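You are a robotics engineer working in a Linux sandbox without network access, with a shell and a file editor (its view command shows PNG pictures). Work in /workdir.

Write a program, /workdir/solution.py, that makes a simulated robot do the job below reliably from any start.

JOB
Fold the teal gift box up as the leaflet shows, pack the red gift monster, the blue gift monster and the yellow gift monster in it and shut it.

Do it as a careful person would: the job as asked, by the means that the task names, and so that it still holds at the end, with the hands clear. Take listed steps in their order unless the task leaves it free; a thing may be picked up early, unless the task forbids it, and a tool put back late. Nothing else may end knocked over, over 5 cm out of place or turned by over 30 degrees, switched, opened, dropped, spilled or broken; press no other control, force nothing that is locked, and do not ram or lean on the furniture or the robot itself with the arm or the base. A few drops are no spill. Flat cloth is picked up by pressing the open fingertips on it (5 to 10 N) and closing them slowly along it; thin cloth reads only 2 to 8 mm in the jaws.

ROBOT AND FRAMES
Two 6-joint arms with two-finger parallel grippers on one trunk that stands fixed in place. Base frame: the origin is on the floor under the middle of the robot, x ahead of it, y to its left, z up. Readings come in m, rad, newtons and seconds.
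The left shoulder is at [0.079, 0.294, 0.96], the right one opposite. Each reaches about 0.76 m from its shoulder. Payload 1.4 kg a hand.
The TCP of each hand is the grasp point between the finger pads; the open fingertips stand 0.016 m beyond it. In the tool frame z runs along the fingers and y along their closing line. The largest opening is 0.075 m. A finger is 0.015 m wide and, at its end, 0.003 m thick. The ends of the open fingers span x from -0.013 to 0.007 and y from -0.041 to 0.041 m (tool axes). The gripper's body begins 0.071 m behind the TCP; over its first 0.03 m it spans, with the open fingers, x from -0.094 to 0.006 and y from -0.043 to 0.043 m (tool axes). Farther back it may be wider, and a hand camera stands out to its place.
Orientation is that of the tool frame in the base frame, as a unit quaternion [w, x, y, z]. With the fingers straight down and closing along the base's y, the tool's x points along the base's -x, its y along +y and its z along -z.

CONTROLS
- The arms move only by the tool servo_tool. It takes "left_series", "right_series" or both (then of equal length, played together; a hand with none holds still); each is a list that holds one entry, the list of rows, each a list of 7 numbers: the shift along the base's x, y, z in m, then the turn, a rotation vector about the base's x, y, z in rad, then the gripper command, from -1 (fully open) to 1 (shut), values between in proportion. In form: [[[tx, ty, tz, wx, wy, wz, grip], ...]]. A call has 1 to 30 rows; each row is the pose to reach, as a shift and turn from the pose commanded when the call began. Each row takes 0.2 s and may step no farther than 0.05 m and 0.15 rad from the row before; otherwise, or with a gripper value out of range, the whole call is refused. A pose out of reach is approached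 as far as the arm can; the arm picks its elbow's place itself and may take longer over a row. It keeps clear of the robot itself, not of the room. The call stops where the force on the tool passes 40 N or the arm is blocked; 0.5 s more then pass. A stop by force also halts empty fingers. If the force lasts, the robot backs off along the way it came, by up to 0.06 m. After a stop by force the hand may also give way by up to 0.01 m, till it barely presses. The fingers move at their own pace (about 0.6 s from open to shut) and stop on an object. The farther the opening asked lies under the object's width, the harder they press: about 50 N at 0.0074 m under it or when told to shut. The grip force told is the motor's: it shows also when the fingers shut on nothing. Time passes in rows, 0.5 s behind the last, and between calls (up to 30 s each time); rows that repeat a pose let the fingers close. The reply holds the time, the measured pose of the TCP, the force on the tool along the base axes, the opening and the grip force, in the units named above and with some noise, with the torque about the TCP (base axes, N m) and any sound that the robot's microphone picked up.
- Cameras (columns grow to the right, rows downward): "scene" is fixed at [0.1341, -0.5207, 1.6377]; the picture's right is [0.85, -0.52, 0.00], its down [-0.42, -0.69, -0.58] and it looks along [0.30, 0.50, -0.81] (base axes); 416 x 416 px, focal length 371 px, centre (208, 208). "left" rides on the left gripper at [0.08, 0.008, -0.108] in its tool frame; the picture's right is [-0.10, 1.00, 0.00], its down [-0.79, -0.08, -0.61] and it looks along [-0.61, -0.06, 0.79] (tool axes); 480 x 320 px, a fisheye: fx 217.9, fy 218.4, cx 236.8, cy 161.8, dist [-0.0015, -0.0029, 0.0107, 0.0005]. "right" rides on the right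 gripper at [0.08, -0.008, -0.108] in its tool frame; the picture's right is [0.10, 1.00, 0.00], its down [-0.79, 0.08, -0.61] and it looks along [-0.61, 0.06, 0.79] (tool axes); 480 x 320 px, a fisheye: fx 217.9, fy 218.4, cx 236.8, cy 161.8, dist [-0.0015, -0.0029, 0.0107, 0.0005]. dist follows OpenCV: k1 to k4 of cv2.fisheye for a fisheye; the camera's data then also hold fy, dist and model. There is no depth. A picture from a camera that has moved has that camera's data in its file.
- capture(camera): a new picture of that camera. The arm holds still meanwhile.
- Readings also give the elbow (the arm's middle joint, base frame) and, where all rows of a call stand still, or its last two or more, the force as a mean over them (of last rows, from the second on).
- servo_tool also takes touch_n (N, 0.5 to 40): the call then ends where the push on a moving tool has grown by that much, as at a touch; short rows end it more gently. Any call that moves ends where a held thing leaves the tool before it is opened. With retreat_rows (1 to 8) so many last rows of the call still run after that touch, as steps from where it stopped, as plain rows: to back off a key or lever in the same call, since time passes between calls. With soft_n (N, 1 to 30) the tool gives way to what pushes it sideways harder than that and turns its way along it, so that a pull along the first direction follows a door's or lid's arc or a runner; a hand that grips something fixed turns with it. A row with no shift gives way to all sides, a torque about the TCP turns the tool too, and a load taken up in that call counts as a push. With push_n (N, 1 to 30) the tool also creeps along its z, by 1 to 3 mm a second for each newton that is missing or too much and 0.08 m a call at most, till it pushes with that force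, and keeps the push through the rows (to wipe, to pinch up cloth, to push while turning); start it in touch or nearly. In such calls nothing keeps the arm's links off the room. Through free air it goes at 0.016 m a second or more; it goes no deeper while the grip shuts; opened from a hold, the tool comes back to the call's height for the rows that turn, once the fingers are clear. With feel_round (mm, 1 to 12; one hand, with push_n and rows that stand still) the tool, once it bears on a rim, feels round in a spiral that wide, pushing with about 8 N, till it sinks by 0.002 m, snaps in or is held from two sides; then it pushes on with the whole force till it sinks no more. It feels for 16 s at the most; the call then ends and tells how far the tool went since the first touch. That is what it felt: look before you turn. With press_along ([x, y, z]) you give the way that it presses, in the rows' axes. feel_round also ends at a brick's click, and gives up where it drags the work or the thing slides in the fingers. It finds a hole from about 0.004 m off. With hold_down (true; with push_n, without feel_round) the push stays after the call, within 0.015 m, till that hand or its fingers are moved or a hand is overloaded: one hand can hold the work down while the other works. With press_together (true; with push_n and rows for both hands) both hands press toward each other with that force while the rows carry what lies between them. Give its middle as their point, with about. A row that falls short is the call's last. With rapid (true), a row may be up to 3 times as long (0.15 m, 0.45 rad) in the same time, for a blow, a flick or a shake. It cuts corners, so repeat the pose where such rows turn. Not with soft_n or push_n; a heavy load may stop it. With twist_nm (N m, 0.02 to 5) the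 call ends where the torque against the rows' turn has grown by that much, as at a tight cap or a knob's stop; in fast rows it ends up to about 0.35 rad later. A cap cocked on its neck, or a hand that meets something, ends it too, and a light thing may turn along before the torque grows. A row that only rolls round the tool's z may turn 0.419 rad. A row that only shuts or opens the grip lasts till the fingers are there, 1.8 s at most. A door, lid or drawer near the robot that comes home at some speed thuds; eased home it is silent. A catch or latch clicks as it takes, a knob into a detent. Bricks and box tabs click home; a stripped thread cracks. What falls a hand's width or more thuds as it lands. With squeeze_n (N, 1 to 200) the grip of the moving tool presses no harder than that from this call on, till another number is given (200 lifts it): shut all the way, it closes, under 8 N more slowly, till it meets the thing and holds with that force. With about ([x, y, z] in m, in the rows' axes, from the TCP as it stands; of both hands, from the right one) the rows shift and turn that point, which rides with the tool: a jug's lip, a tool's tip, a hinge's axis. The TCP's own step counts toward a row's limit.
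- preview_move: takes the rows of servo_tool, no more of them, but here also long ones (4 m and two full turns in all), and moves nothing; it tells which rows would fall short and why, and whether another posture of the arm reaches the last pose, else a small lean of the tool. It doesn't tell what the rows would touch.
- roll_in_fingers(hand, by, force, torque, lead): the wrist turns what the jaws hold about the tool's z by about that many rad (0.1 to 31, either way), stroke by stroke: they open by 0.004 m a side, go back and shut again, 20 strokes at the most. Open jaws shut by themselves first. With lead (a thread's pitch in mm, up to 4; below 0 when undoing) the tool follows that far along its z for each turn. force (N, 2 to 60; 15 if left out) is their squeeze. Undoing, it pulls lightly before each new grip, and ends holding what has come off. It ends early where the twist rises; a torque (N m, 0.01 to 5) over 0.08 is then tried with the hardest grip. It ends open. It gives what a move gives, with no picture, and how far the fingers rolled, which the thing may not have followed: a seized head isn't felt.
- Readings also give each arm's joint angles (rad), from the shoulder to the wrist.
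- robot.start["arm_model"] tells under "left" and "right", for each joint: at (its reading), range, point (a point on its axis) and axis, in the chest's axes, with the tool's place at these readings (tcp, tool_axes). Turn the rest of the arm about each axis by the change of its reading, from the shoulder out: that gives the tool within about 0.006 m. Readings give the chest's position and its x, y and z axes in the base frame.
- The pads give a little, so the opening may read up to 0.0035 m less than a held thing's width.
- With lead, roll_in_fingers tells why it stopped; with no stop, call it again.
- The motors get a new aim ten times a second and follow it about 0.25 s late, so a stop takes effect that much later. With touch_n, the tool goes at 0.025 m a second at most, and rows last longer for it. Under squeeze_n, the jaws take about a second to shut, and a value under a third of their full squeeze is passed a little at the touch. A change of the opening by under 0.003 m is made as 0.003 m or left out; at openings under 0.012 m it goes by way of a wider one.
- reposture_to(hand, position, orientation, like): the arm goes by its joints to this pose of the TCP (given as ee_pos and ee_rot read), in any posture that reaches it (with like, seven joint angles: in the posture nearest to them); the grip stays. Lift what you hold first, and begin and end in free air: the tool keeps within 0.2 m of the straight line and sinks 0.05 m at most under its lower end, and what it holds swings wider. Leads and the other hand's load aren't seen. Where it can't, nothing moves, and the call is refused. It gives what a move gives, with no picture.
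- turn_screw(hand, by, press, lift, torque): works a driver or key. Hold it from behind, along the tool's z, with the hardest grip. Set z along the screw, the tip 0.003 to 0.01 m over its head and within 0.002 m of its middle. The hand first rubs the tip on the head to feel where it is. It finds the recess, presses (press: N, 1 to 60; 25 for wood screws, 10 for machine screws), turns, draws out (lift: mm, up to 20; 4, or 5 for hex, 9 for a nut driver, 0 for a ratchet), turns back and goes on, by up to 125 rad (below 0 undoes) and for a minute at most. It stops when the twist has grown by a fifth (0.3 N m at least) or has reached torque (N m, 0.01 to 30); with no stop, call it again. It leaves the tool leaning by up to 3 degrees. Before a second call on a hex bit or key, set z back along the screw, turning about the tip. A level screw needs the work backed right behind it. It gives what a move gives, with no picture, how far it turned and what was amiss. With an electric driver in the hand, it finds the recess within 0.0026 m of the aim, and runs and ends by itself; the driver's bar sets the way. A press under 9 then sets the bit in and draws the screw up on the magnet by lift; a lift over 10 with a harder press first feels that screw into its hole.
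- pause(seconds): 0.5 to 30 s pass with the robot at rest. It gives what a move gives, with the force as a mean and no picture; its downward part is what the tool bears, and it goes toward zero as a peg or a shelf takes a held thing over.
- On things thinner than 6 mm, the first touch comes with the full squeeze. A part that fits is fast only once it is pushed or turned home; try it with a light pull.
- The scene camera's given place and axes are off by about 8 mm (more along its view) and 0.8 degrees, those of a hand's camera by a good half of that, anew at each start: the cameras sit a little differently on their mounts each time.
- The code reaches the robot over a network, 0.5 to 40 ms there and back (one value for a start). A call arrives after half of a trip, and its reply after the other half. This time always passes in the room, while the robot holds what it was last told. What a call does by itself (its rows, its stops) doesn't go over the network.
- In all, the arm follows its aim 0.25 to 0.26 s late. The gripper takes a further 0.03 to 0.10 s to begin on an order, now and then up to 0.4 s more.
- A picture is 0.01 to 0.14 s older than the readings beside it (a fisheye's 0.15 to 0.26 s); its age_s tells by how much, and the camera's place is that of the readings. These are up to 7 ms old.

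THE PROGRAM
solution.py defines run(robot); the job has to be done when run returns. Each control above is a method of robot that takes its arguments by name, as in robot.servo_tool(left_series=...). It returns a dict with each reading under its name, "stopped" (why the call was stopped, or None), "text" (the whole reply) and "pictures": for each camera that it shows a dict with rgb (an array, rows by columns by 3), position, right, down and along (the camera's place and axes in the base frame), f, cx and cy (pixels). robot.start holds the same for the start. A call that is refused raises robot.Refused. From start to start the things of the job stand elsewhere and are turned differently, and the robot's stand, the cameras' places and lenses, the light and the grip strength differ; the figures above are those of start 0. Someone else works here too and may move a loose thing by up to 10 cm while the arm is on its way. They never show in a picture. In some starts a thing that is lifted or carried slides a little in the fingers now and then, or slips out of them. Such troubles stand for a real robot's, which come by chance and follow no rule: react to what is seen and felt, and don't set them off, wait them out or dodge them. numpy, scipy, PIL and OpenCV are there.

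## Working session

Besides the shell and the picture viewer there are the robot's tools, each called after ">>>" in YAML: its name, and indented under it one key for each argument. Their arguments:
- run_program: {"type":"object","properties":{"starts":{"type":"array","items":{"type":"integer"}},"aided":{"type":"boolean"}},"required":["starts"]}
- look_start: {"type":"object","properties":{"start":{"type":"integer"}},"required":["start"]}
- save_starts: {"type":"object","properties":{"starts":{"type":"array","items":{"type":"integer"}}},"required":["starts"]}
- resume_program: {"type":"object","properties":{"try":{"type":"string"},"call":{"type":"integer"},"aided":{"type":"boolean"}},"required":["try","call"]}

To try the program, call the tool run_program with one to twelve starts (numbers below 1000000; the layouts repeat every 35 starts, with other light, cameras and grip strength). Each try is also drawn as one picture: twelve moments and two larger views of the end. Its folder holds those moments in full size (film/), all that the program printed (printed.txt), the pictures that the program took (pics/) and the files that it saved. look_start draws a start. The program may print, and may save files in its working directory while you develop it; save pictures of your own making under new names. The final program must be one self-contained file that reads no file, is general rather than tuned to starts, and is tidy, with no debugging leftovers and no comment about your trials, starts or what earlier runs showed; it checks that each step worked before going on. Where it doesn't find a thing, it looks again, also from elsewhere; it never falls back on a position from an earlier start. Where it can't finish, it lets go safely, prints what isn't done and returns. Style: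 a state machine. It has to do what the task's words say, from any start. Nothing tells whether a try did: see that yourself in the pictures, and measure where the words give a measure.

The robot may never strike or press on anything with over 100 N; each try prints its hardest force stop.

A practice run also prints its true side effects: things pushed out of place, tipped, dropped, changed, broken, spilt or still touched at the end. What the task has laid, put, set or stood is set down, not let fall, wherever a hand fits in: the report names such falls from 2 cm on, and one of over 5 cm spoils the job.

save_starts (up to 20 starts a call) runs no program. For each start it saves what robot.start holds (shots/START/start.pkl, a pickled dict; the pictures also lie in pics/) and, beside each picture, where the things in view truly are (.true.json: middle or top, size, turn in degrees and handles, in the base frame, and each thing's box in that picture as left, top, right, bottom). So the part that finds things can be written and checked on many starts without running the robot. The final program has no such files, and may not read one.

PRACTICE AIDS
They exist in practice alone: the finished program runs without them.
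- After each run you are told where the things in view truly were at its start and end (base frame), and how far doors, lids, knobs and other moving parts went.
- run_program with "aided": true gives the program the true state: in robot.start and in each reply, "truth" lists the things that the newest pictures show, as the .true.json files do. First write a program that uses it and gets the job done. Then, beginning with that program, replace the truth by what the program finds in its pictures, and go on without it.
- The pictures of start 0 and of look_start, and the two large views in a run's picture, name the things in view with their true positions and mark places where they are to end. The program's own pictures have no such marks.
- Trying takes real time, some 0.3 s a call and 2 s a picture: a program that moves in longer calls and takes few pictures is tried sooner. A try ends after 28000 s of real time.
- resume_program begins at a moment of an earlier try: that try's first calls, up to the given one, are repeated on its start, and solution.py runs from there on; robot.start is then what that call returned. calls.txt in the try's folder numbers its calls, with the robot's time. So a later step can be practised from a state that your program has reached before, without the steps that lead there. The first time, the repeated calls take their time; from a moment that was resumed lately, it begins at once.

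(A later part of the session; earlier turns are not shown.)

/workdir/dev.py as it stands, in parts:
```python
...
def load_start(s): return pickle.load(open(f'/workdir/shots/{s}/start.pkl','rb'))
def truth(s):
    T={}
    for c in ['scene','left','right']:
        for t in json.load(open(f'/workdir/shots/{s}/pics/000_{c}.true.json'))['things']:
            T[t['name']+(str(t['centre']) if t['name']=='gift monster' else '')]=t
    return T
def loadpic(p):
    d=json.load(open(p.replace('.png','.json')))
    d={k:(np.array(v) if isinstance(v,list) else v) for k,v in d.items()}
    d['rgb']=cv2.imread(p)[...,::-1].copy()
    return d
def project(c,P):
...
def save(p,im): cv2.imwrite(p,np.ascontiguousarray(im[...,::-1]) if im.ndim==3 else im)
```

View /workdir/runs/003_start26/film.png

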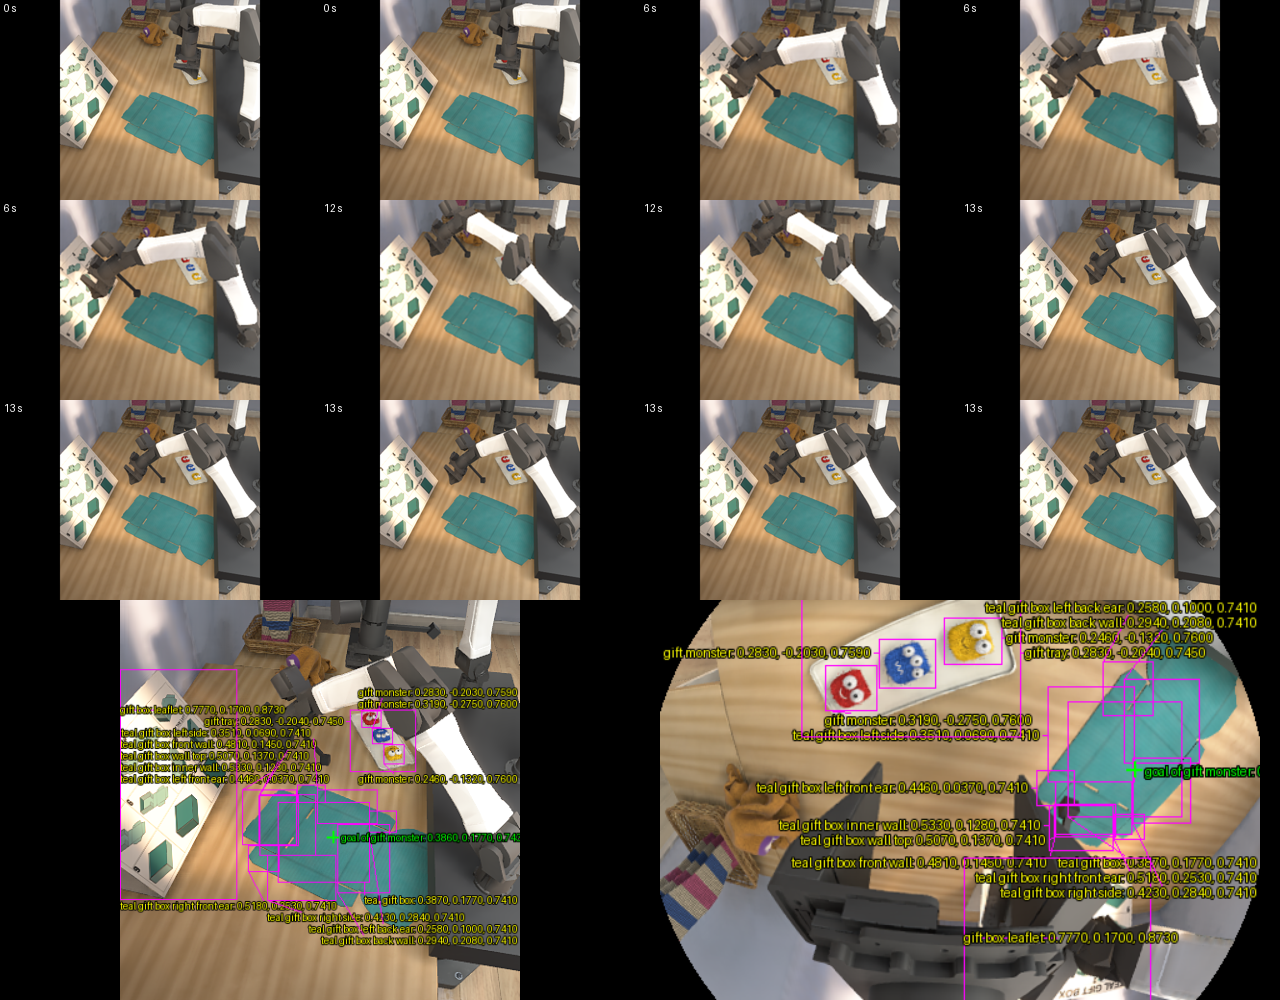

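```bash
cd /workdir; python3 - <<'E'
from dev import *
s=load_start(26); print(s['left_ee_pos'],s['left_ee_rot'])
import glob
fs=sorted(glob.glob('runs/003_start26/pics/0*_left.png'))[1:]
ims=[cv2.imread(f)[...,::-1] for f in fs]
save('tmp/a.png',np.vstack([np.hstack(ims[i*3:i*3+3]) for i in range(3)]))
E
```

```text
[0.2661, 0.0479, 0.9551] [-0.001, 0.007, 1.0, -0.014]
```

View /workdir/tmp/a.png

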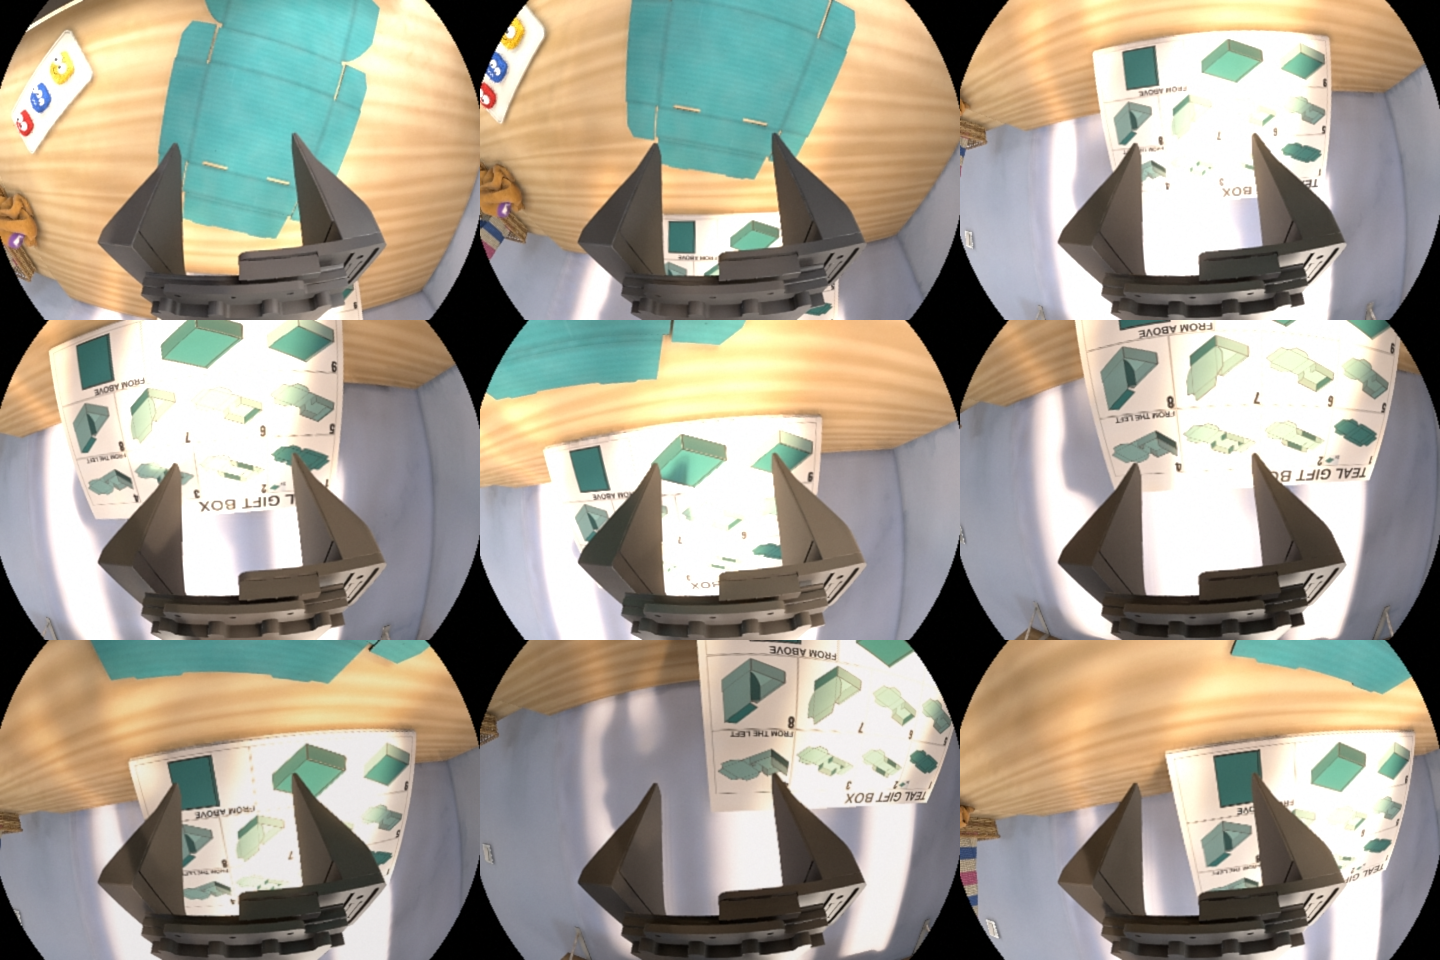

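```bash
cd /workdir; python3 - <<'E'
from dev import *
# bring the arm model to zero angles
for st in (0,5,26):
  s=load_start(st)
  for h in ('left','right'):
    m=s['arm_model'][h]
    idx=[0,1,3,4,5,6]
    P=np.array(m['point'])[idx];A=np.array(m['axis'])[idx];q=np.array(m['at'])[idx]
    tcp=np.array(m['tcp']);T=np.array(m['tool_axes']).T
    tgt=np.array([0,0,np.pi/2,np.pi/2,np.pi/2,0])
    for i in range(6):
        R=Rot.from_rotvec(A[i]/np.linalg.norm(A[i])*(tgt[i]-q[i])).as_matrix()
        for j in range(i+1,6):
            P[j]=P[i]+R@(P[j]-P[i]);A[j]=R@A[j]
        tcp=P[i]+R@(tcp-P[i]);T=R@T
    print(st,h);print(np.hstack([P,A]));print(tcp);print(T)
    print(s['chest position'],np.array(m['tcp'])+s['chest position'],s[h+'_ee_pos'])
for st in range(35):
    s=load_start(st); print(st,s['chest position'],s['left_ee_pos'],s['right_ee_pos'],s['pictures']['scene']['position'],s['pictures']['scene']['f'],s['pictures']['left']['f'],s['pictures']['left']['cx'],s['pictures']['left']['cy'])
E
```

```text
0 left
[[ 0.06    0.3    -0.0409  0.      0.     -1.    ]
 [ 0.08    0.3     0.     -0.0001  1.      0.    ]
 [ 0.08    0.3     0.264  -0.0001  1.      0.    ]
 [ 0.325   0.3     0.324  -0.0001  1.      0.    ]
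 [ 0.3645  0.3     0.25    1.      0.0001  0.0002]
 [ 0.325   0.3001  0.2147 -0.0001 -0.      1.    ]]
[0.2811 0.3    0.0837]
[[-1.     -0.0002  0.0001]
 [-0.0001  1.      0.    ]
 [-0.0001 -0.     -1.    ]]
[0.0002, 0.0001, 0.9601] [0.3752 0.2    0.9528] [0.375, 0.1999, 0.9526]
0 right
[[ 0.06   -0.3    -0.0409  0.      0.      1.    ]
 [ 0.08   -0.2999  0.      0.      1.      0.    ]
 [ 0.08   -0.2999  0.264   0.      1.     -0.    ]
 [ 0.325  -0.3     0.324   0.      1.     -0.    ]
 [ 0.3646 -0.3     0.25   -1.     -0.     -0.    ]
 [ 0.325  -0.3     0.2147  0.      0.     -1.    ]]
[ 0.281  -0.3     0.0837]
[[-1.      0.0001  0.    ]
 [ 0.0001  1.      0.    ]
 [-0.0001  0.     -1.    ]]
[0.0002, 0.0001, 0.9601] [ 0.3524 -0.4864  0.9533] [0.3523, -0.4864, 0.9531]
5 left
[[ 0.06    0.3    -0.0409  0.      0.     -1.    ]
 [ 0.08    0.2999 -0.     -0.      1.      0.    ]
 [ 0.08    0.3     0.264  -0.      1.     -0.    ]
 [ 0.325   0.3     0.324  -0.      1.      0.    ]
 [ 0.3645  0.3     0.25    1.      0.      0.0001]
 [ 0.325   0.3     0.2148 -0.0001  0.      1.    ]]
[0.2811 0.3    0.0837]
[[-1.     -0.0001  0.0001]
 [-0.      1.     -0.    ]
 [-0.0001 -0.     -1.    ]]
[0.0, 0.0, 0.96] [0.3182 0.2355 0.9516] [0.3182, 0.2358, 0.9518]
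5 right
[[ 0.06   -0.3    -0.0409  0.      0.      1.    ]
 [ 0.08   -0.2999  0.     -0.0001  1.      0.    ]
 [ 0.08   -0.3     0.264  -0.0001  1.     -0.    ]
 [ 0.325  -0.3     0.324  -0.0001  1.     -0.    ]
 [ 0.3645 -0.3     0.25   -1.     -0.      0.0001]
 [ 0.325  -0.3     0.2147  0.     -0.     -1.    ]]
[ 0.281  -0.3     0.0837]
[[-1.     -0.      0.    ]
 [ 0.      1.     -0.    ]
 [ 0.0001  0.     -1.    ]]
[0.0, 0.0, 0.96] [ 0.3245 -0.0842  0.9526] [0.3246, -0.0841, 0.9525]
26 left
[[ 0.06    0.3    -0.0409  0.      0.     -1.    ]
 [ 0.08    0.3     0.      0.0001  1.      0.    ]
 [ 0.08    0.3     0.264   0.0001  1.     -0.    ]
 [ 0.325   0.2999  0.3239  0.0001  1.     -0.    ]
 [ 0.3645  0.3     0.25    1.     -0.     -0.0001]
 [ 0.325   0.3     0.2147  0.     -0.      1.    ]]
[0.2811 0.3    0.0837]
[[-1.      0.     -0.    ]
 [-0.      1.      0.    ]
 [ 0.0001 -0.0001 -1.    ]]
[0.0001, 0.0001, 0.96] [0.2663 0.048  0.9552] [0.2661, 0.0479, 0.9551]
26 right
[[ 0.06   -0.3    -0.0409  0.      0.      1.    ]
 [ 0.08   -0.3     0.     -0.      1.      0.    ]
 [ 0.08   -0.3     0.264  -0.      1.     -0.    ]
 [ 0.325  -0.3     0.324  -0.      1.     -0.    ]
 [ 0.3645 -0.3     0.25   -1.     -0.0001  0.0001]
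 [ 0.325  -0.2999  0.2147 -0.      0.     -1.    ]]
[ 0.281  -0.3     0.0837]
[[-1.     -0.0001 -0.    ]
 [-0.0001  1.      0.    ]
 [ 0.0001  0.     -1.    ]]
[0.0001, 0.0001, 0.96] [ 0.2999 -0.1468  0.9777] [0.2998, -0.147, 0.9775]
0 [0.0002, 0.0001, 0.9601] [0.375, 0.1999, 0.9526] [0.3523, -0.4864, 0.9531] [ 0.1341 -0.5207  1.6377] 370.7 217.9 236.8 161.8
1 [-0.0, 0.0001, 0.96] [0.3515, 0.1862, 0.9536] [0.3024, -0.1375, 1.0137] [-0.0382  0.4486  1.6438] 321.8 217.9 236.8 161.8
2 [-0.0002, 0.0002, 0.9599] [0.3148, 0.1024, 0.9531] [0.3443, -0.1908, 0.9514] [0.2362 0.6341 1.6325] 360.8 217.9 236.8 161.8
3 [-0.0001, 0.0, 0.96] [0.3024, 0.1505, 1.0113] [0.2596, -0.4703, 1.0047] [-0.0709  0.6009  1.4361] 392.5 217.9 236.8 161.8
4 [-0.0001, -0.0, 0.96] [0.2559, 0.0951, 1.011] [0.3509, -0.1817, 0.9524] [0.3873 0.6977 1.5181] 376.2 217.9 236.8 161.8
5 [0.0, 0.0, 0.96] [0.3182, 0.2358, 0.9518] [0.3246, -0.0841, 0.9525] [-0.5314 -1.1543  2.257 ] 571.5 217.9 236.8 161.8
6 [-0.0001, -0.0001, 0.96] [0.2595, 0.0802, 1.0062] [0.3351, -0.2095, 0.9513] [0.2586 0.6012 1.6331] 476.6 217.9 236.8 161.8
7 [0.0, 0.0, 0.9601] [0.32, 0.0883, 0.9547] [0.3654, -0.2379, 0.9517] [0.312  0.7593 1.5341] 407.2 217.9 236.8 161.8
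8 [0.0, 0.0001, 0.9599] [0.3099, 0.1348, 0.9729] [0.3339, -0.5135, 0.9527] [0.3301 0.6047 1.6915] 384.6 217.9 236.8 161.8
9 [0.0001, -0.0002, 0.96] [0.3065, 0.131, 0.9891] [0.3181, -0.1034, 0.9517] [0.2185 0.705  1.525 ] 332.4 217.9 236.8 161.8
10 [0.0, -0.0002, 0.9598] [0.2626, 0.0739, 0.9908] [0.3217, -0.2308, 0.9503] [0.1161 0.6307 1.442 ] 448.4 217.9 236.8 161.8
11 [-0.0, 0.0, 0.9603] [0.2533, 0.1043, 1.0131] [0.3763, -0.2131, 0.9521] [0.1933 0.6481 1.3628] 380.7 217.9 236.8 161.8
12 [-0.0001, -0.0, 0.96] [0.3073, 0.1295, 0.9791] [0.2779, -0.442, 1.0094] [0.3478 0.7263 1.5277] 377.9 217.9 236.8 161.8
13 [0.0001, -0.0, 0.96] [0.2694, 0.0556, 0.9722] [0.3792, -0.2231, 0.9513] [0.1558 0.4024 1.5365] 422.5 217.9 236.8 161.8
14 [-0.0, 0.0, 0.9603] [0.3357, 0.212, 0.9516] [0.3582, -0.4758, 0.9507] [0.0504 0.5016 1.6826] 323.6 217.9 236.8 161.8
15 [0.0, 0.0001, 0.96] [0.2738, 0.0229, 0.955] [0.3066, -0.2977, 0.9505] [0.3143 0.6286 1.532 ] 445.4 217.9 236.8 161.8
16 [0.0, -0.0, 0.9602] [0.2628, 0.0685, 0.9946] [0.3098, -0.1211, 0.953] [0.1262 0.7129 1.5208] 321.9 217.9 236.8 161.8
17 [0.0001, -0.0001, 0.9599] [0.2659, 0.0531, 0.9527] [0.2961, -0.5574, 0.9531] [0.4006 0.5995 1.493 ] 340.4 217.9 236.8 161.8
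18 [-0.0001, 0.0002, 0.96] [0.3139, 0.2308, 0.952] [0.3562, -0.4807, 0.9506] [ 0.1563 -0.6014  1.6694] 404.6 217.9 236.8 161.8
19 [0.0001, 0.0, 0.9598] [0.3247, 0.23, 0.9513] [0.3183, -0.1026, 0.9521] [0.0974 0.6097 1.5631] 418.9 217.9 236.8 161.8
20 [-0.0001, 0.0002, 0.9599] [0.3239, 0.089, 0.9519] [0.2511, -0.4774, 1.011] [0.3609 0.481  1.6188] 365.6 217.9 236.8 161.8
21 [0.0001, -0.0001, 0.96] [0.3329, 0.2129, 0.9514] [0.3599, -0.4736, 0.953] [ 0.1343 -0.5225  1.7024] 390.9 217.9 236.8 161.8
22 [-0.0, 0.0001, 0.9601] [0.3096, 0.1193, 0.9522] [0.3069, -0.1262, 1.0068] [0.3041 0.6347 1.623 ] 401.9 217.9 236.8 161.8
23 [0.0, -0.0, 0.9599] [0.3135, 0.1122, 0.9527] [0.3477, -0.1881, 0.9519] [0.3108 0.7224 1.5236] 416.7 217.9 236.8 161.8
24 [-0.0001, -0.0002, 0.96] [0.2683, 0.0515, 0.9536] [0.3057, -0.2517, 1.0113] [ 0.2633 -0.2431  1.7762] 422.6 217.9 236.8 161.8
25 [0.0001, 0.0, 0.9601] [0.3076, 0.1292, 0.9886] [0.3086, -0.1216, 0.9528] [0.1896 0.6778 1.5895] 396.6 217.9 236.8 161.8
26 [0.0001, 0.0001, 0.96] [0.2661, 0.0479, 0.9551] [0.2998, -0.147, 0.9775] [0.3194 0.7229 1.5077] 413.6 217.9 236.8 161.8
27 [0.0001, -0.0001, 0.96] [0.3496, 0.2406, 0.9514] [0.3563, -0.4773, 0.953] [0.111  0.7456 1.5432] 383.4 217.9 236.8 161.8
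28 [-0.0, -0.0, 0.9602] [0.3601, 0.2518, 0.9508] [0.3655, -0.4662, 0.9531] [ 0.032  -0.386   1.7249] 571.5 217.9 236.8 161.8
29 [-0.0, -0.0001, 0.9601] [0.3118, 0.112, 0.9511] [0.357, -0.1689, 0.9514] [-0.0244  0.6079  1.3336] 376.2 217.9 236.8 161.8
30 [0.0002, -0.0, 0.9599] [0.3159, 0.0997, 0.9542] [0.3322, -0.2137, 0.9521] [0.2826 0.6831 1.4465] 355.1 217.9 236.8 161.8
31 [-0.0, 0.0001, 0.9599] [0.3395, 0.2074, 0.952] [0.2716, -0.4485, 1.0079] [ 0.2514 -0.6623  1.5692] 535.4 217.9 236.8 161.8
32 [0.0, -0.0001, 0.96] [0.3147, 0.2373, 0.9502] [0.2677, -0.0527, 0.9522] [-0.2362  0.6753  1.3932] 367.0 217.9 236.8 161.8
33 [-0.0, -0.0, 0.96] [0.3224, 0.0806, 0.9541] [0.28, -0.181, 1.0179] [ 0.1648 -0.9698  1.6742] 571.5 217.9 236.8 161.8
34 [-0.0002, 0.0, 0.96] [0.3559, 0.1781, 0.9519] [0.3167, -0.5324, 0.9534] [0.1382 0.6568 1.5283] 401.4 217.9 236.8 161.8
```

```bash
cd /workdir; mkdir -p src; cat > src/kin.py <<'E'
import numpy as np
from scipy.spatial.transform import Rotation as Rot
np.set_printoptions(precision=4,suppress=True,linewidth=200)
DOWN=np.diag([-1.,1,-1])
def rv(w): return Rot.from_rotvec(w).as_matrix()
def logr(R): return Rot.from_matrix(R).as_rotvec()
def Rx(a): return rv([a,0,0])
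def Ry(a): return rv([0,a,0])
def Rz(a): return rv([0,0,a])
def quat(q): return Rot.from_quat([q[1],q[2],q[3],q[0]]).as_matrix()
IDX=[0,1,3,4,5,6]
class Kin:
    def __init__(s,m,chest):
        s.P=np.array(m['point'])[IDX]+np.array(chest); A=np.array(m['axis'])[IDX]; s.A=A/np.linalg.norm(A,axis=1)[:,None]
        s.q0=np.array(m['at'])[IDX]; s.tcp=np.array(m['tcp'])+np.array(chest); s.T=Rot.from_matrix(np.array(m['tool_axes']).T).as_matrix()
        s.lim=np.array(m['range'])[IDX]
        s.K=[np.array([[0,-a[2],a[1]],[a[2],0,-a[0]],[-a[1],a[0],0]]) for a in s.A]
        s.K2=[k@k for k in s.K]
    def chain(s,q):
        R=np.eye(3); t=np.zeros(3); P=np.empty((6,3)); A=np.empty((6,3))
        for i in range(6):
            P[i]=R@s.P[i]+t; A[i]=R@s.A[i]
            d=q[i]-s.q0[i]
            R=R@(np.eye(3)+np.sin(d)*s.K[i]+(1-np.cos(d))*s.K2[i])
            t=P[i]-R@s.P[i]
        return R@s.tcp+t,R@s.T,P,A
    def fk(s,q): return s.chain(q)[:2]
    def jac(s,q):
        p,R,P,A=s.chain(q)
        return np.vstack([np.cross(A,p-P).T,A.T])
    def ik(s,p,R,q,margin=0.0,it=60):
        q=np.array(q,float)
        for _ in range(it):
            pp,RR,P,A=s.chain(q)
            e=np.r_[p-pp,0.2*logr(R@RR.T)]
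            if e@e<1e-11: break
            J=np.vstack([np.cross(A,pp-P).T,0.2*A.T])
            dq=np.linalg.solve(J.T@J+(1e-6+0.05*e@e)*np.eye(6),J.T@e)
            dq*=min(1,0.4/np.abs(dq).max())
            q=np.clip(q+dq,s.lim[:,0]+margin,s.lim[:,1]-margin)
        return q,np.linalg.norm(e)
E
cat > src/exp1.py <<'E'
def run(robot):
    s=robot.start
    K={h:Kin(s['arm_model'][h],s['chest position']) for h in ('left','right')}
    st={h:[np.array(s[h+'_ee_pos']),quat(s[h+'_ee_rot']),-1,np.array(s[h+'_joint angles'])[IDX]] for h in ('left','right')}
    def go(h,p,R,g=None,**kw):
        p0,R0,g0,q0=st[h]; g=g0 if g is None else g
        d=np.array(p)-p0; w=logr(R@R0.T)
        n=int(max(1,np.ceil(np.linalg.norm(d)/0.03),np.ceil(np.linalg.norm(w)/0.1)))
        rows=[[*(d*(i+1)/n),*(w*(i+1)/n),g] for i in range(n)]+[[*d,*w,g]]*2
        q,e=K[h].ik(np.array(p),R,q0,0.03)
        if e>1e-3: print('unreachable',p,e); return
        r=robot.servo_tool(**{h+'_series':[[[float(x) for x in q] for q in rows]]},**kw)
        st[h]=[np.array(p),R,g,q]
        print('GO',h,p,'err',np.array(r[h+'_ee_pos'])-p,logr(quat(r[h+'_ee_rot'])@R.T),'dq',np.array(r[h+'_joint angles'])[IDX]-q,'F',r[h+'_wrist_force'],r['stopped'],[k for k in r if 'reach' in k])
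        return r
    go('left',[0.40,0.15,0.95],DOWN)
    robot.capture(camera='left')
    for y in (0.28,0.17,0.06):
        for z,x in ((0.99,0.68),(0.92,0.65),(0.85,0.62)):
            go('left',[x,y,z],Ry(-0.95)@DOWN)
            r=robot.capture(camera='left')
    print([t for t in r['truth'] if 'leaf' in t['name']])
    go('left',[0.40,0.15,0.95],DOWN)
    for i in range(3):
        for p in ([0.35,0.2,0.85],[0.40,0.2,0.85],[0.40,0.25,0.85],[0.40,0.25,0.80],[0.40,0.2,0.80],[0.35,0.2,0.80]):
            go('left',p,DOWN)
            if i==0: robot.capture(camera='left')
E
cat src/kin.py src/exp1.py > solution.py
```

```text
(no output)
```

>>> run_program:
  starts: [25]
  aided: true

```text
start 25: the program ran to its end; ended at 44 s after 44 calls; force stops 0; side effects: none; picture: runs/004_start25/film.png
truly, at the start (base frame, m): teal gift box middle [0.327, 0.198, 0.741], turned 4.0 degrees; gift monster middle [0.435, -0.256, 0.76], turned 17.0 degrees; teal gift box inside top [0.327, 0.2, 0.743], turned 4.0 degrees; gift monster middle [0.411, -0.178, 0.759], turned 17.0 degrees; gift monster middle [0.387, -0.102, 0.76], turned 17.0 degrees; gift tray middle [0.411, -0.179, 0.745], turned 17.0 degrees; teal gift box front wall middle [0.334, 0.1, 0.741], turned to -0.0 degrees (shut 90.0, open 0.0); teal gift box wall top middle [0.336, 0.072, 0.741], turned to -0.0 degrees (shut 90.0, open 0.0); teal gift box inner wall middle [0.338, 0.045, 0.741], turned to -0.0 degrees (shut 90.0, open 0.0); teal gift box left front ear middle [0.221, 0.091, 0.741], turned to -0.0 degrees (shut 90.0, open 0.0); teal gift box left side middle [0.214, 0.19, 0.741], turned to 0.0 degrees (shut 90.0, open 0.0); teal gift box right front ear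 middle [0.448, 0.107, 0.741], turned to -0.0 degrees (shut 90.0, open 0.0); teal gift box right side middle [0.441, 0.206, 0.741], turned to 0.0 degrees (shut 90.0, open 0.0); teal gift box back wall middle [0.32, 0.297, 0.741], turned to -0.0 degrees (shut 90.0, open 0.0); teal gift box left back ear middle [0.207, 0.288, 0.741], turned to 0.0 degrees (shut 90.0, open 0.0); teal gift box right back ear middle [0.434, 0.304, 0.741], turned to 0.0 degrees (shut 90.0, open 0.0)
truly, at the end (base frame, m): teal gift box middle [0.327, 0.198, 0.741], turned 4.0 degrees; gift monster middle [0.435, -0.256, 0.76], turned 17.0 degrees; teal gift box inside top [0.327, 0.2, 0.743], turned 4.0 degrees; gift monster middle [0.411, -0.178, 0.759], turned 17.0 degrees; gift monster middle [0.387, -0.102, 0.76], turned 17.0 degrees; teal gift box back wall middle [0.32, 0.297, 0.741], turned to -0.0 degrees (shut 90.0, open 0.0); teal gift box right side middle [0.441, 0.206, 0.741], turned to 0.0 degrees (shut 90.0, open 0.0); teal gift box front wall middle [0.334, 0.1, 0.741], turned to -0.0 degrees (shut 90.0, open 0.0); teal gift box right back ear middle [0.434, 0.304, 0.741], turned to 0.0 degrees (shut 90.0, open 0.0); teal gift box left side middle [0.214, 0.19, 0.741], turned to 0.0 degrees (shut 90.0, open 0.0); teal gift box wall top middle [0.336, 0.072, 0.741], turned to -0.0 degrees (shut 90.0, open 0.0); teal gift box right front ear middle [0.448, 0.107, 0.741], turned to -0.0 degrees (shut 90.0, open 0.0); teal gift box left back ear middle [0.207, 0.288, 0.741], turned to 0.0 degrees (shut 90.0, open 0.0); teal gift box inner wall middle [0.338, 0.045, 0.741], turned to -0.0 degrees (shut 90.0, open 0.0); teal gift box left front ear middle [0.221, 0.091, 0.741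], turned to -0.0 degrees (shut 90.0, open 0.0); teal gift box lid middle [0.314, 0.39, 0.741], turned to 0.0 degrees (shut 90.0, open 0.0)
truly, parts that move: teal gift box front wall turns from 90 (shut) to 0 (open) degrees: -0 at the start, -0 to -0 on the way, -0 at the end; teal gift box wall top turns from 90 (shut) to 0 (open) degrees: -0 at the start, -0 to -0 on the way, -0 at the end; teal gift box inner wall turns from 90 (shut) to 0 (open) degrees: -0 at the start, -0 to -0 on the way, -0 at the end; teal gift box left front ear turns from 90 (shut) to 0 (open) degrees: -0 at the start, -0 to -0 on the way, -0 at the end; teal gift box left side turns from 90 (shut) to 0 (open) degrees: 0 at the start, 0 to 0 on the way, 0 at the end; teal gift box right front ear turns from 90 (shut) to 0 (open) degrees: -0 at the start, -0 to -0 on the way, -0 at the end; teal gift box right side turns from 90 (shut) to 0 (open) degrees: 0 at the start, 0 to 0 on the way, 0 at the end; teal gift box back wall turns from 90 (shut) to 0 (open) degrees: -0 at the start, -0 to -0 on the way, -0 at the end
err [ 0.0035  0.0013 -0.0028] [ 0.016 -0.006  0.01 ] dq [ 0.0016  0.0142 -0.0103 -0.0057  0.0162  0.0117] F [1.8, 0.0, -0.4] None []
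GO left [0.4, 0.25, 0.8] err [0.0014 0.0015 0.0084] [ 0.014 -0.01   0.01 ] dq [ 0.0016 -0.0194 -0.0098  0.0204  0.0162  0.0107] F [0.7, -0.2, 0.5] None []
GO left [0.4, 0.2, 0.8] err [-0.0023  0.004   0.0053] [ 0.01  -0.012 -0.012] dq [-0.0018 -0.0294  0.0209 -0.0023  0.0122 -0.0137] F [-2.3, 0.9, -0.4] None []
GO left [0.35, 0.2, 0.8] err [-0.0047  0.0063 -0.0055] [ 0.02   0.03  -0.006] dq [-0.0069  0.0232 -0.003   0.0149  0.0122 -0.0128] F [2.7, -1.5, -0.6] None []
GO left [0.35, 0.2, 0.85] err [-0.0026  0.0056 -0.0107] [ 0.016  0.012 -0.006] dq [-0.0079  0.0204  0.0195 -0.0237  0.0122 -0.0128] F [0.0, 0.9, -1.4] None []
GO left [0.4, 0.2, 0.85] err [-0.0005  0.0007  0.0024] [ 0.006 -0.024  0.006] dq [ 0.0032 -0.0268  0.0279 -0.0238  0.0122  0.0093] F [-2.4, 0.5, -0.7] None []
GO left [0.4, 0.25, 0.85] err [ 0.0047  0.0019 -0.0002] [ 0.012 -0.012  0.01 ] dq [-0.0024  0.0052 -0.0123 -0.0057  0.0142  0.0087] F [1.3, -0.2, -0.7] None []
GO left [0.4, 0.25, 0.8] err [0.0018 0.0024 0.0084] [ 0.012 -0.01   0.008] dq [-0.0024 -0.0214 -0.0078  0.0184  0.0142  0.0087] F [0.2, 0.7, 1.5] None []
GO left [0.4, 0.2, 0.8] err [-0.0017  0.0061  0.0048] [ 0.008 -0.01  -0.012] dq [-0.0068 -0.0254  0.0209 -0.0023  0.0122 -0.0207] F [-3.0, 2.1, 0.4] None []
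GO left [0.35, 0.2, 0.8] err [-0.0034  0.0074 -0.0051] [ 0.02   0.03  -0.008] dq [-0.0119  0.0242 -0.008   0.0179  0.0102 -0.0188] F [2.6, -0.6, -0.9] None []
GO left [0.35, 0.2, 0.85] err [-0.0023  0.0061 -0.0101] [ 0.014  0.012 -0.004] dq [-0.0099  0.0184  0.0195 -0.0237  0.0102 -0.0128] F [-0.7, 0.2, -1.6] None []
GO left [0.4, 0.2, 0.85] err [-0.0001  0.0013  0.002 ] [ 0.006 -0.024  0.006] dq [ 0.0022 -0.0248  0.0279 -0.0258  0.0102  0.0053] F [-2.8, 0.8, 0.2] None []
GO left [0.4, 0.25, 0.85] err [ 0.0046  0.0017 -0.0009] [ 0.012 -0.01   0.01 ] dq [-0.0024  0.0092 -0.0103 -0.0067  0.0142  0.0087] F [1.2, -0.6, 0.1] None []
GO left [0.4, 0.25, 0.8] err [0.002  0.0017 0.0082] [ 0.012 -0.008  0.008] dq [-0.0004 -0.0174 -0.0118  0.0204  0.0142  0.0087] F [0.1, -0.2, 1.0] None []
GO left [0.4, 0.2, 0.8] err [-0.0057  0.0047  0.0023] [ 0.01   0.    -0.012] dq [-0.0018 -0.0244  0.0299 -0.0043  0.0102 -0.0137] F [-2.2, 0.9, 0.4] None []
GO left [0.35, 0.2, 0.8] err [-0.0045  0.0062 -0.0055] [ 0.02   0.03  -0.006] dq [-0.0069  0.0232 -0.003   0.0149  0.0102 -0.0128] F [2.9, 0.2, -0.5] None []
```

```bash
cd /workdir; cat runs/*start25/printed.txt
```

```text
GO left [0.4, 0.15, 0.95] err [-0.0092 -0.0023  0.0034] [-0.01   0.012  0.006] dq [ 0.0066 -0.027   0.0304  0.0048 -0.0158  0.0137] F [-3.0, 1.4, -1.5] None []
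GO left [0.68, 0.28, 0.99] err [-0.0094  0.0012  0.0016] [0.0034 0.0236 0.0152] dq [ 0.0029 -0.0252  0.0195  0.0295  0.0175  0.0083] F [-4.2, -0.5, -0.2] None []
GO left [0.65, 0.28, 0.92] err [-0.0025  0.0014 -0.019 ] [0.0052 0.0459 0.0162] dq [ 0.0024  0.037  -0.0163  0.0251  0.0155  0.0069] F [3.7, 0.8, -0.9] None []
GO left [0.62, 0.28, 0.85] err [-0.0004  0.002  -0.0067] [0.0043 0.0272 0.0135] dq [ 0.0007  0.0184 -0.0235  0.0329  0.0132  0.0053] F [1.8, 0.1, -0.7] None []
GO left [0.68, 0.17, 0.99] err [-0.0017 -0.0002  0.012 ] [-0.0096 -0.0265 -0.0207] dq [-0.0034 -0.0368  0.0354 -0.0264 -0.0209 -0.011 ] F [-4.6, 1.5, -2.0] None []
GO left [0.65, 0.17, 0.92] err [-0.0027  0.0021 -0.0211] [ 0.01    0.0522 -0.0151] dq [-0.0073  0.0383 -0.0134  0.0235 -0.0198 -0.0111] F [4.1, -0.2, 0.0] None []
GO left [0.62, 0.17, 0.85] err [-0.0005  0.0016 -0.008 ] [ 0.0046  0.0299 -0.0134] dq [-0.0071  0.0197 -0.0227  0.0301 -0.0203 -0.0113] F [2.9, 0.4, -0.4] None []
unreachable [0.68, 0.06, 0.99] 0.015067452372894878
GO left [0.65, 0.06, 0.92] err [ 0.0004 -0.0021  0.0132] [-0.0159 -0.022  -0.0217] dq [-0.0024 -0.029   0.0165 -0.0199 -0.0208 -0.0108] F [-4.4, 2.9, -1.4] None []
GO left [0.62, 0.06, 0.85] err [ 0.0005  0.002  -0.0021] [ 0.0038  0.0209 -0.0161] dq [-0.0077  0.0067 -0.0162  0.0246 -0.0223 -0.0106] F [1.1, -0.3, -0.3] None []
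[{'name': 'gift box leaflet', 'centre': [0.802, 0.184, 0.873], 'size': [0.42, 0.193, 0.265], 'yaw': -86.0, 'tilt': 0, 'foot_top_z': [0.74, 1.005]}]
GO left [0.4, 0.15, 0.95] err [-0.0011 -0.0001 -0.0184] [0.03  0.024 0.   ] dq [ 0.0076  0.031   0.0284 -0.0262  0.0192  0.0077] F [0.8, -0.3, -1.4] None []
GO left [0.35, 0.2, 0.85] err [-0.0028  0.001  -0.0055] [0.026 0.028 0.004] dq [ 0.0071  0.0304 -0.0135  0.0203  0.0172  0.0132] F [3.1, -1.3, -0.6] None []
GO left [0.4, 0.2, 0.85] err [0.0016 0.0006 0.0014] [ 0.008 -0.028  0.006] dq [ 0.0032 -0.0198  0.0189 -0.0238  0.0162  0.0093] F [-3.8, 0.1, -0.6] None []
GO left [0.4, 0.25, 0.85] err [ 0.0035  0.0013 -0.0028] [ 0.016 -0.006  0.01 ] dq [ 0.0016  0.0142 -0.0103 -0.0057  0.0162  0.0117] F [1.8, 0.0, -0.4] None []
GO left [0.4, 0.25, 0.8] err [0.0014 0.0015 0.0084] [ 0.014 -0.01   0.01 ] dq [ 0.0016 -0.0194 -0.0098  0.0204  0.0162  0.0107] F [0.7, -0.2, 0.5] None []
GO left [0.4, 0.2, 0.8] err [-0.0023  0.004   0.0053] [ 0.01  -0.012 -0.012] dq [-0.0018 -0.0294  0.0209 -0.0023  0.0122 -0.0137] F [-2.3, 0.9, -0.4] None []
GO left [0.35, 0.2, 0.8] err [-0.0047  0.0063 -0.0055] [ 0.02   0.03  -0.006] dq [-0.0069  0.0232 -0.003   0.0149  0.0122 -0.0128] F [2.7, -1.5, -0.6] None []
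GO left [0.35, 0.2, 0.85] err [-0.0026  0.0056 -0.0107] [ 0.016  0.012 -0.006] dq [-0.0079  0.0204  0.0195 -0.0237  0.0122 -0.0128] F [0.0, 0.9, -1.4] None []
GO left [0.4, 0.2, 0.85] err [-0.0005  0.0007  0.0024] [ 0.006 -0.024  0.006] dq [ 0.0032 -0.0268  0.0279 -0.0238  0.0122  0.0093] F [-2.4, 0.5, -0.7] None []
GO left [0.4, 0.25, 0.85] err [ 0.0047  0.0019 -0.0002] [ 0.012 -0.012  0.01 ] dq [-0.0024  0.0052 -0.0123 -0.0057  0.0142  0.0087] F [1.3, -0.2, -0.7] None []
GO left [0.4, 0.25, 0.8] err [0.0018 0.0024 0.0084] [ 0.012 -0.01   0.008] dq [-0.0024 -0.0214 -0.0078  0.0184  0.0142  0.0087] F [0.2, 0.7, 1.5] None []
GO left [0.4, 0.2, 0.8] err [-0.0017  0.0061  0.0048] [ 0.008 -0.01  -0.012] dq [-0.0068 -0.0254  0.0209 -0.0023  0.0122 -0.0207] F [-3.0, 2.1, 0.4] None []
GO left [0.35, 0.2, 0.8] err [-0.0034  0.0074 -0.0051] [ 0.02   0.03  -0.008] dq [-0.0119  0.0242 -0.008   0.0179  0.0102 -0.0188] F [2.6, -0.6, -0.9] None []
GO left [0.35, 0.2, 0.85] err [-0.0023  0.0061 -0.0101] [ 0.014  0.012 -0.004] dq [-0.0099  0.0184  0.0195 -0.0237  0.0102 -0.0128] F [-0.7, 0.2, -1.6] None []
GO left [0.4, 0.2, 0.85] err [-0.0001  0.0013  0.002 ] [ 0.006 -0.024  0.006] dq [ 0.0022 -0.0248  0.0279 -0.0258  0.0102  0.0053] F [-2.8, 0.8, 0.2] None []
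GO left [0.4, 0.25, 0.85] err [ 0.0046  0.0017 -0.0009] [ 0.012 -0.01   0.01 ] dq [-0.0024  0.0092 -0.0103 -0.0067  0.0142  0.0087] F [1.2, -0.6, 0.1] None []
GO left [0.4, 0.25, 0.8] err [0.002  0.0017 0.0082] [ 0.012 -0.008  0.008] dq [-0.0004 -0.0174 -0.0118  0.0204  0.0142  0.0087] F [0.1, -0.2, 1.0] None []
GO left [0.4, 0.2, 0.8] err [-0.0057  0.0047  0.0023] [ 0.01   0.    -0.012] dq [-0.0018 -0.0244  0.0299 -0.0043  0.0102 -0.0137] F [-2.2, 0.9, 0.4] None []
GO left [0.35, 0.2, 0.8] err [-0.0045  0.0062 -0.0055] [ 0.02   0.03  -0.006] dq [-0.0069  0.0232 -0.003   0.0149  0.0102 -0.0128] F [2.9, 0.2, -0.5] None []
```

```bash
cd /workdir; python3 - <<'E'
from dev import *
import glob
fs=sorted(glob.glob('runs/004_start25/pics/0*_left.png'))[2:11]
print(fs)
# rectify on the leaflet's plane
c0=np.array([0.802,0.184,0.873]); a=np.radians(-86)
ex=np.array([np.cos(a),np.sin(a),0]); back=np.array([-np.sin(a),np.cos(a),0])
up=back*0.14+np.array([0,0,0.265]); up/=np.linalg.norm(up)
c0=c0-back*0.0265
ims=[]
for f in fs:
    c=loadpic(f)
    u,v=np.meshgrid(np.arange(-.23,.23,0.0008),np.arange(.17,-.17,-0.0008))
    P=c0+u[...,None]*ex+v[...,None]*up
    uv=project(c,P).astype(np.float32)
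    ims.append(cv2.remap(c['rgb'],uv[...,0],uv[...,1],cv2.INTER_CUBIC))
save('tmp/a.png',np.vstack([np.hstack(ims[i*3:i*3+3]) for i in range(3)]))
E
```

```text
['runs/004_start25/pics/004_left.png', 'runs/004_start25/pics/007_left.png', 'runs/004_start25/pics/009_left.png', 'runs/004_start25/pics/011_left.png', 'runs/004_start25/pics/014_left.png', 'runs/004_start25/pics/016_left.png', 'runs/004_start25/pics/017_left.png', 'runs/004_start25/pics/019_left.png', 'runs/004_start25/pics/022_left.png']
```

View /workdir/tmp/a.png

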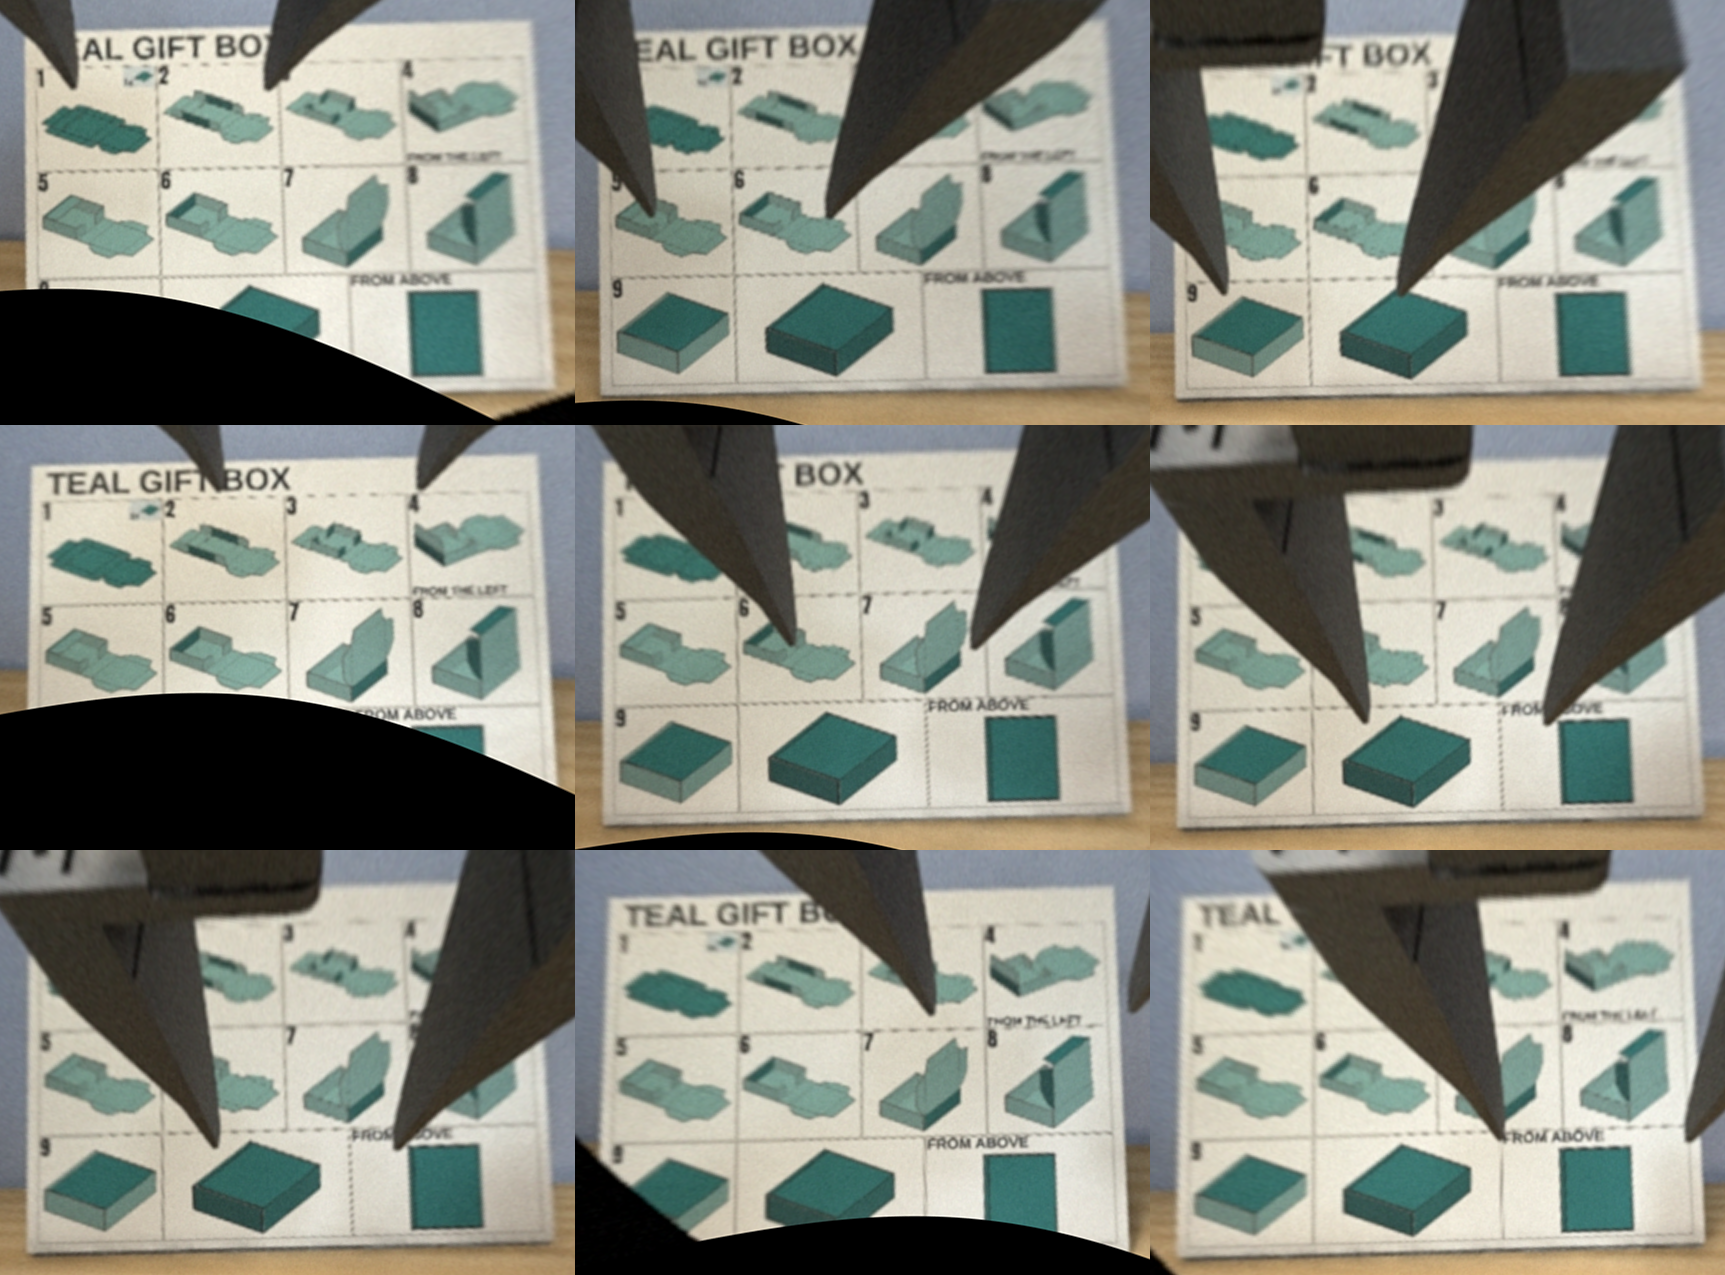

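```bash
cd /workdir; python3 - <<'E'
from dev import *
import glob
fs=sorted(glob.glob('runs/004_start25/pics/0*_left.png'))
fs=[fs[1]]+fs[11:]
print(fs)
ims=[cv2.imread(f)[...,::-1] for f in fs][:6]
save('tmp/a.png',np.vstack([np.hstack(ims[i*3:i*3+3]) for i in range(2)]))
for s in range(35):
  T=truth(s)
  for k,t in T.items():
    if 'lid' in k and s in (16,18,20,26,30,33,4):
        b=T['teal gift box']; a=np.radians(b['yaw']); R=Rot.from_euler('z',a).as_matrix(); o=np.array(b['centre'])
        print(s,k,(np.array(t['centre'])-o)@R,(np.array(t['pivot'])-o)@R)
E
```

```text
['runs/004_start25/pics/002_left.png', 'runs/004_start25/pics/025_left.png', 'runs/004_start25/pics/028_left.png', 'runs/004_start25/pics/030_left.png', 'runs/004_start25/pics/032_left.png', 'runs/004_start25/pics/034_left.png', 'runs/004_start25/pics/037_left.png']
4 teal gift box left lid wing [-0.1018  0.1966  0.    ] [-0.0836  0.1927  0.    ]
4 teal gift box lid [0.001 0.192 0.   ] [0.001  0.1231 0.    ]
4 teal gift box lid flap [0.0018 0.281  0.    ] [0.0019 0.2614 0.    ]
4 teal gift box right lid wing [0.1046 0.1954 0.    ] [0.0852 0.1923 0.    ]
16 teal gift box right lid wing [0.1028 0.1951 0.    ] [0.0842 0.1915 0.    ]
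16 teal gift box lid flap [-0.0004  0.2808  0.    ] [-0.0007  0.2605  0.    ]
16 teal gift box lid [-0.0003  0.1918  0.    ] [0.0001 0.1231 0.    ]
16 teal gift box left lid wing [-0.103   0.1949  0.    ] [-0.0848  0.1921  0.    ]
20 teal gift box right lid wing [0.1023 0.1958 0.    ] [0.0835 0.1929 0.    ]
26 teal gift box left lid wing [-0.1016  0.1962  0.    ] [-0.0836  0.1926  0.    ]
26 teal gift box lid [0.0018 0.1919 0.    ] [0.0012 0.1224 0.    ]
26 teal gift box lid flap [0.0024 0.2805 0.    ] [0.0017 0.2603 0.    ]
30 teal gift box right lid wing [0.1024 0.1955 0.    ] [0.0834 0.1921 0.    ]
33 teal gift box right lid wing [0.1031 0.1949 0.    ] [0.0853 0.1923 0.    ]
33 teal gift box lid [0.0005 0.1914 0.    ] [0.0005 0.1232 0.    ]
```

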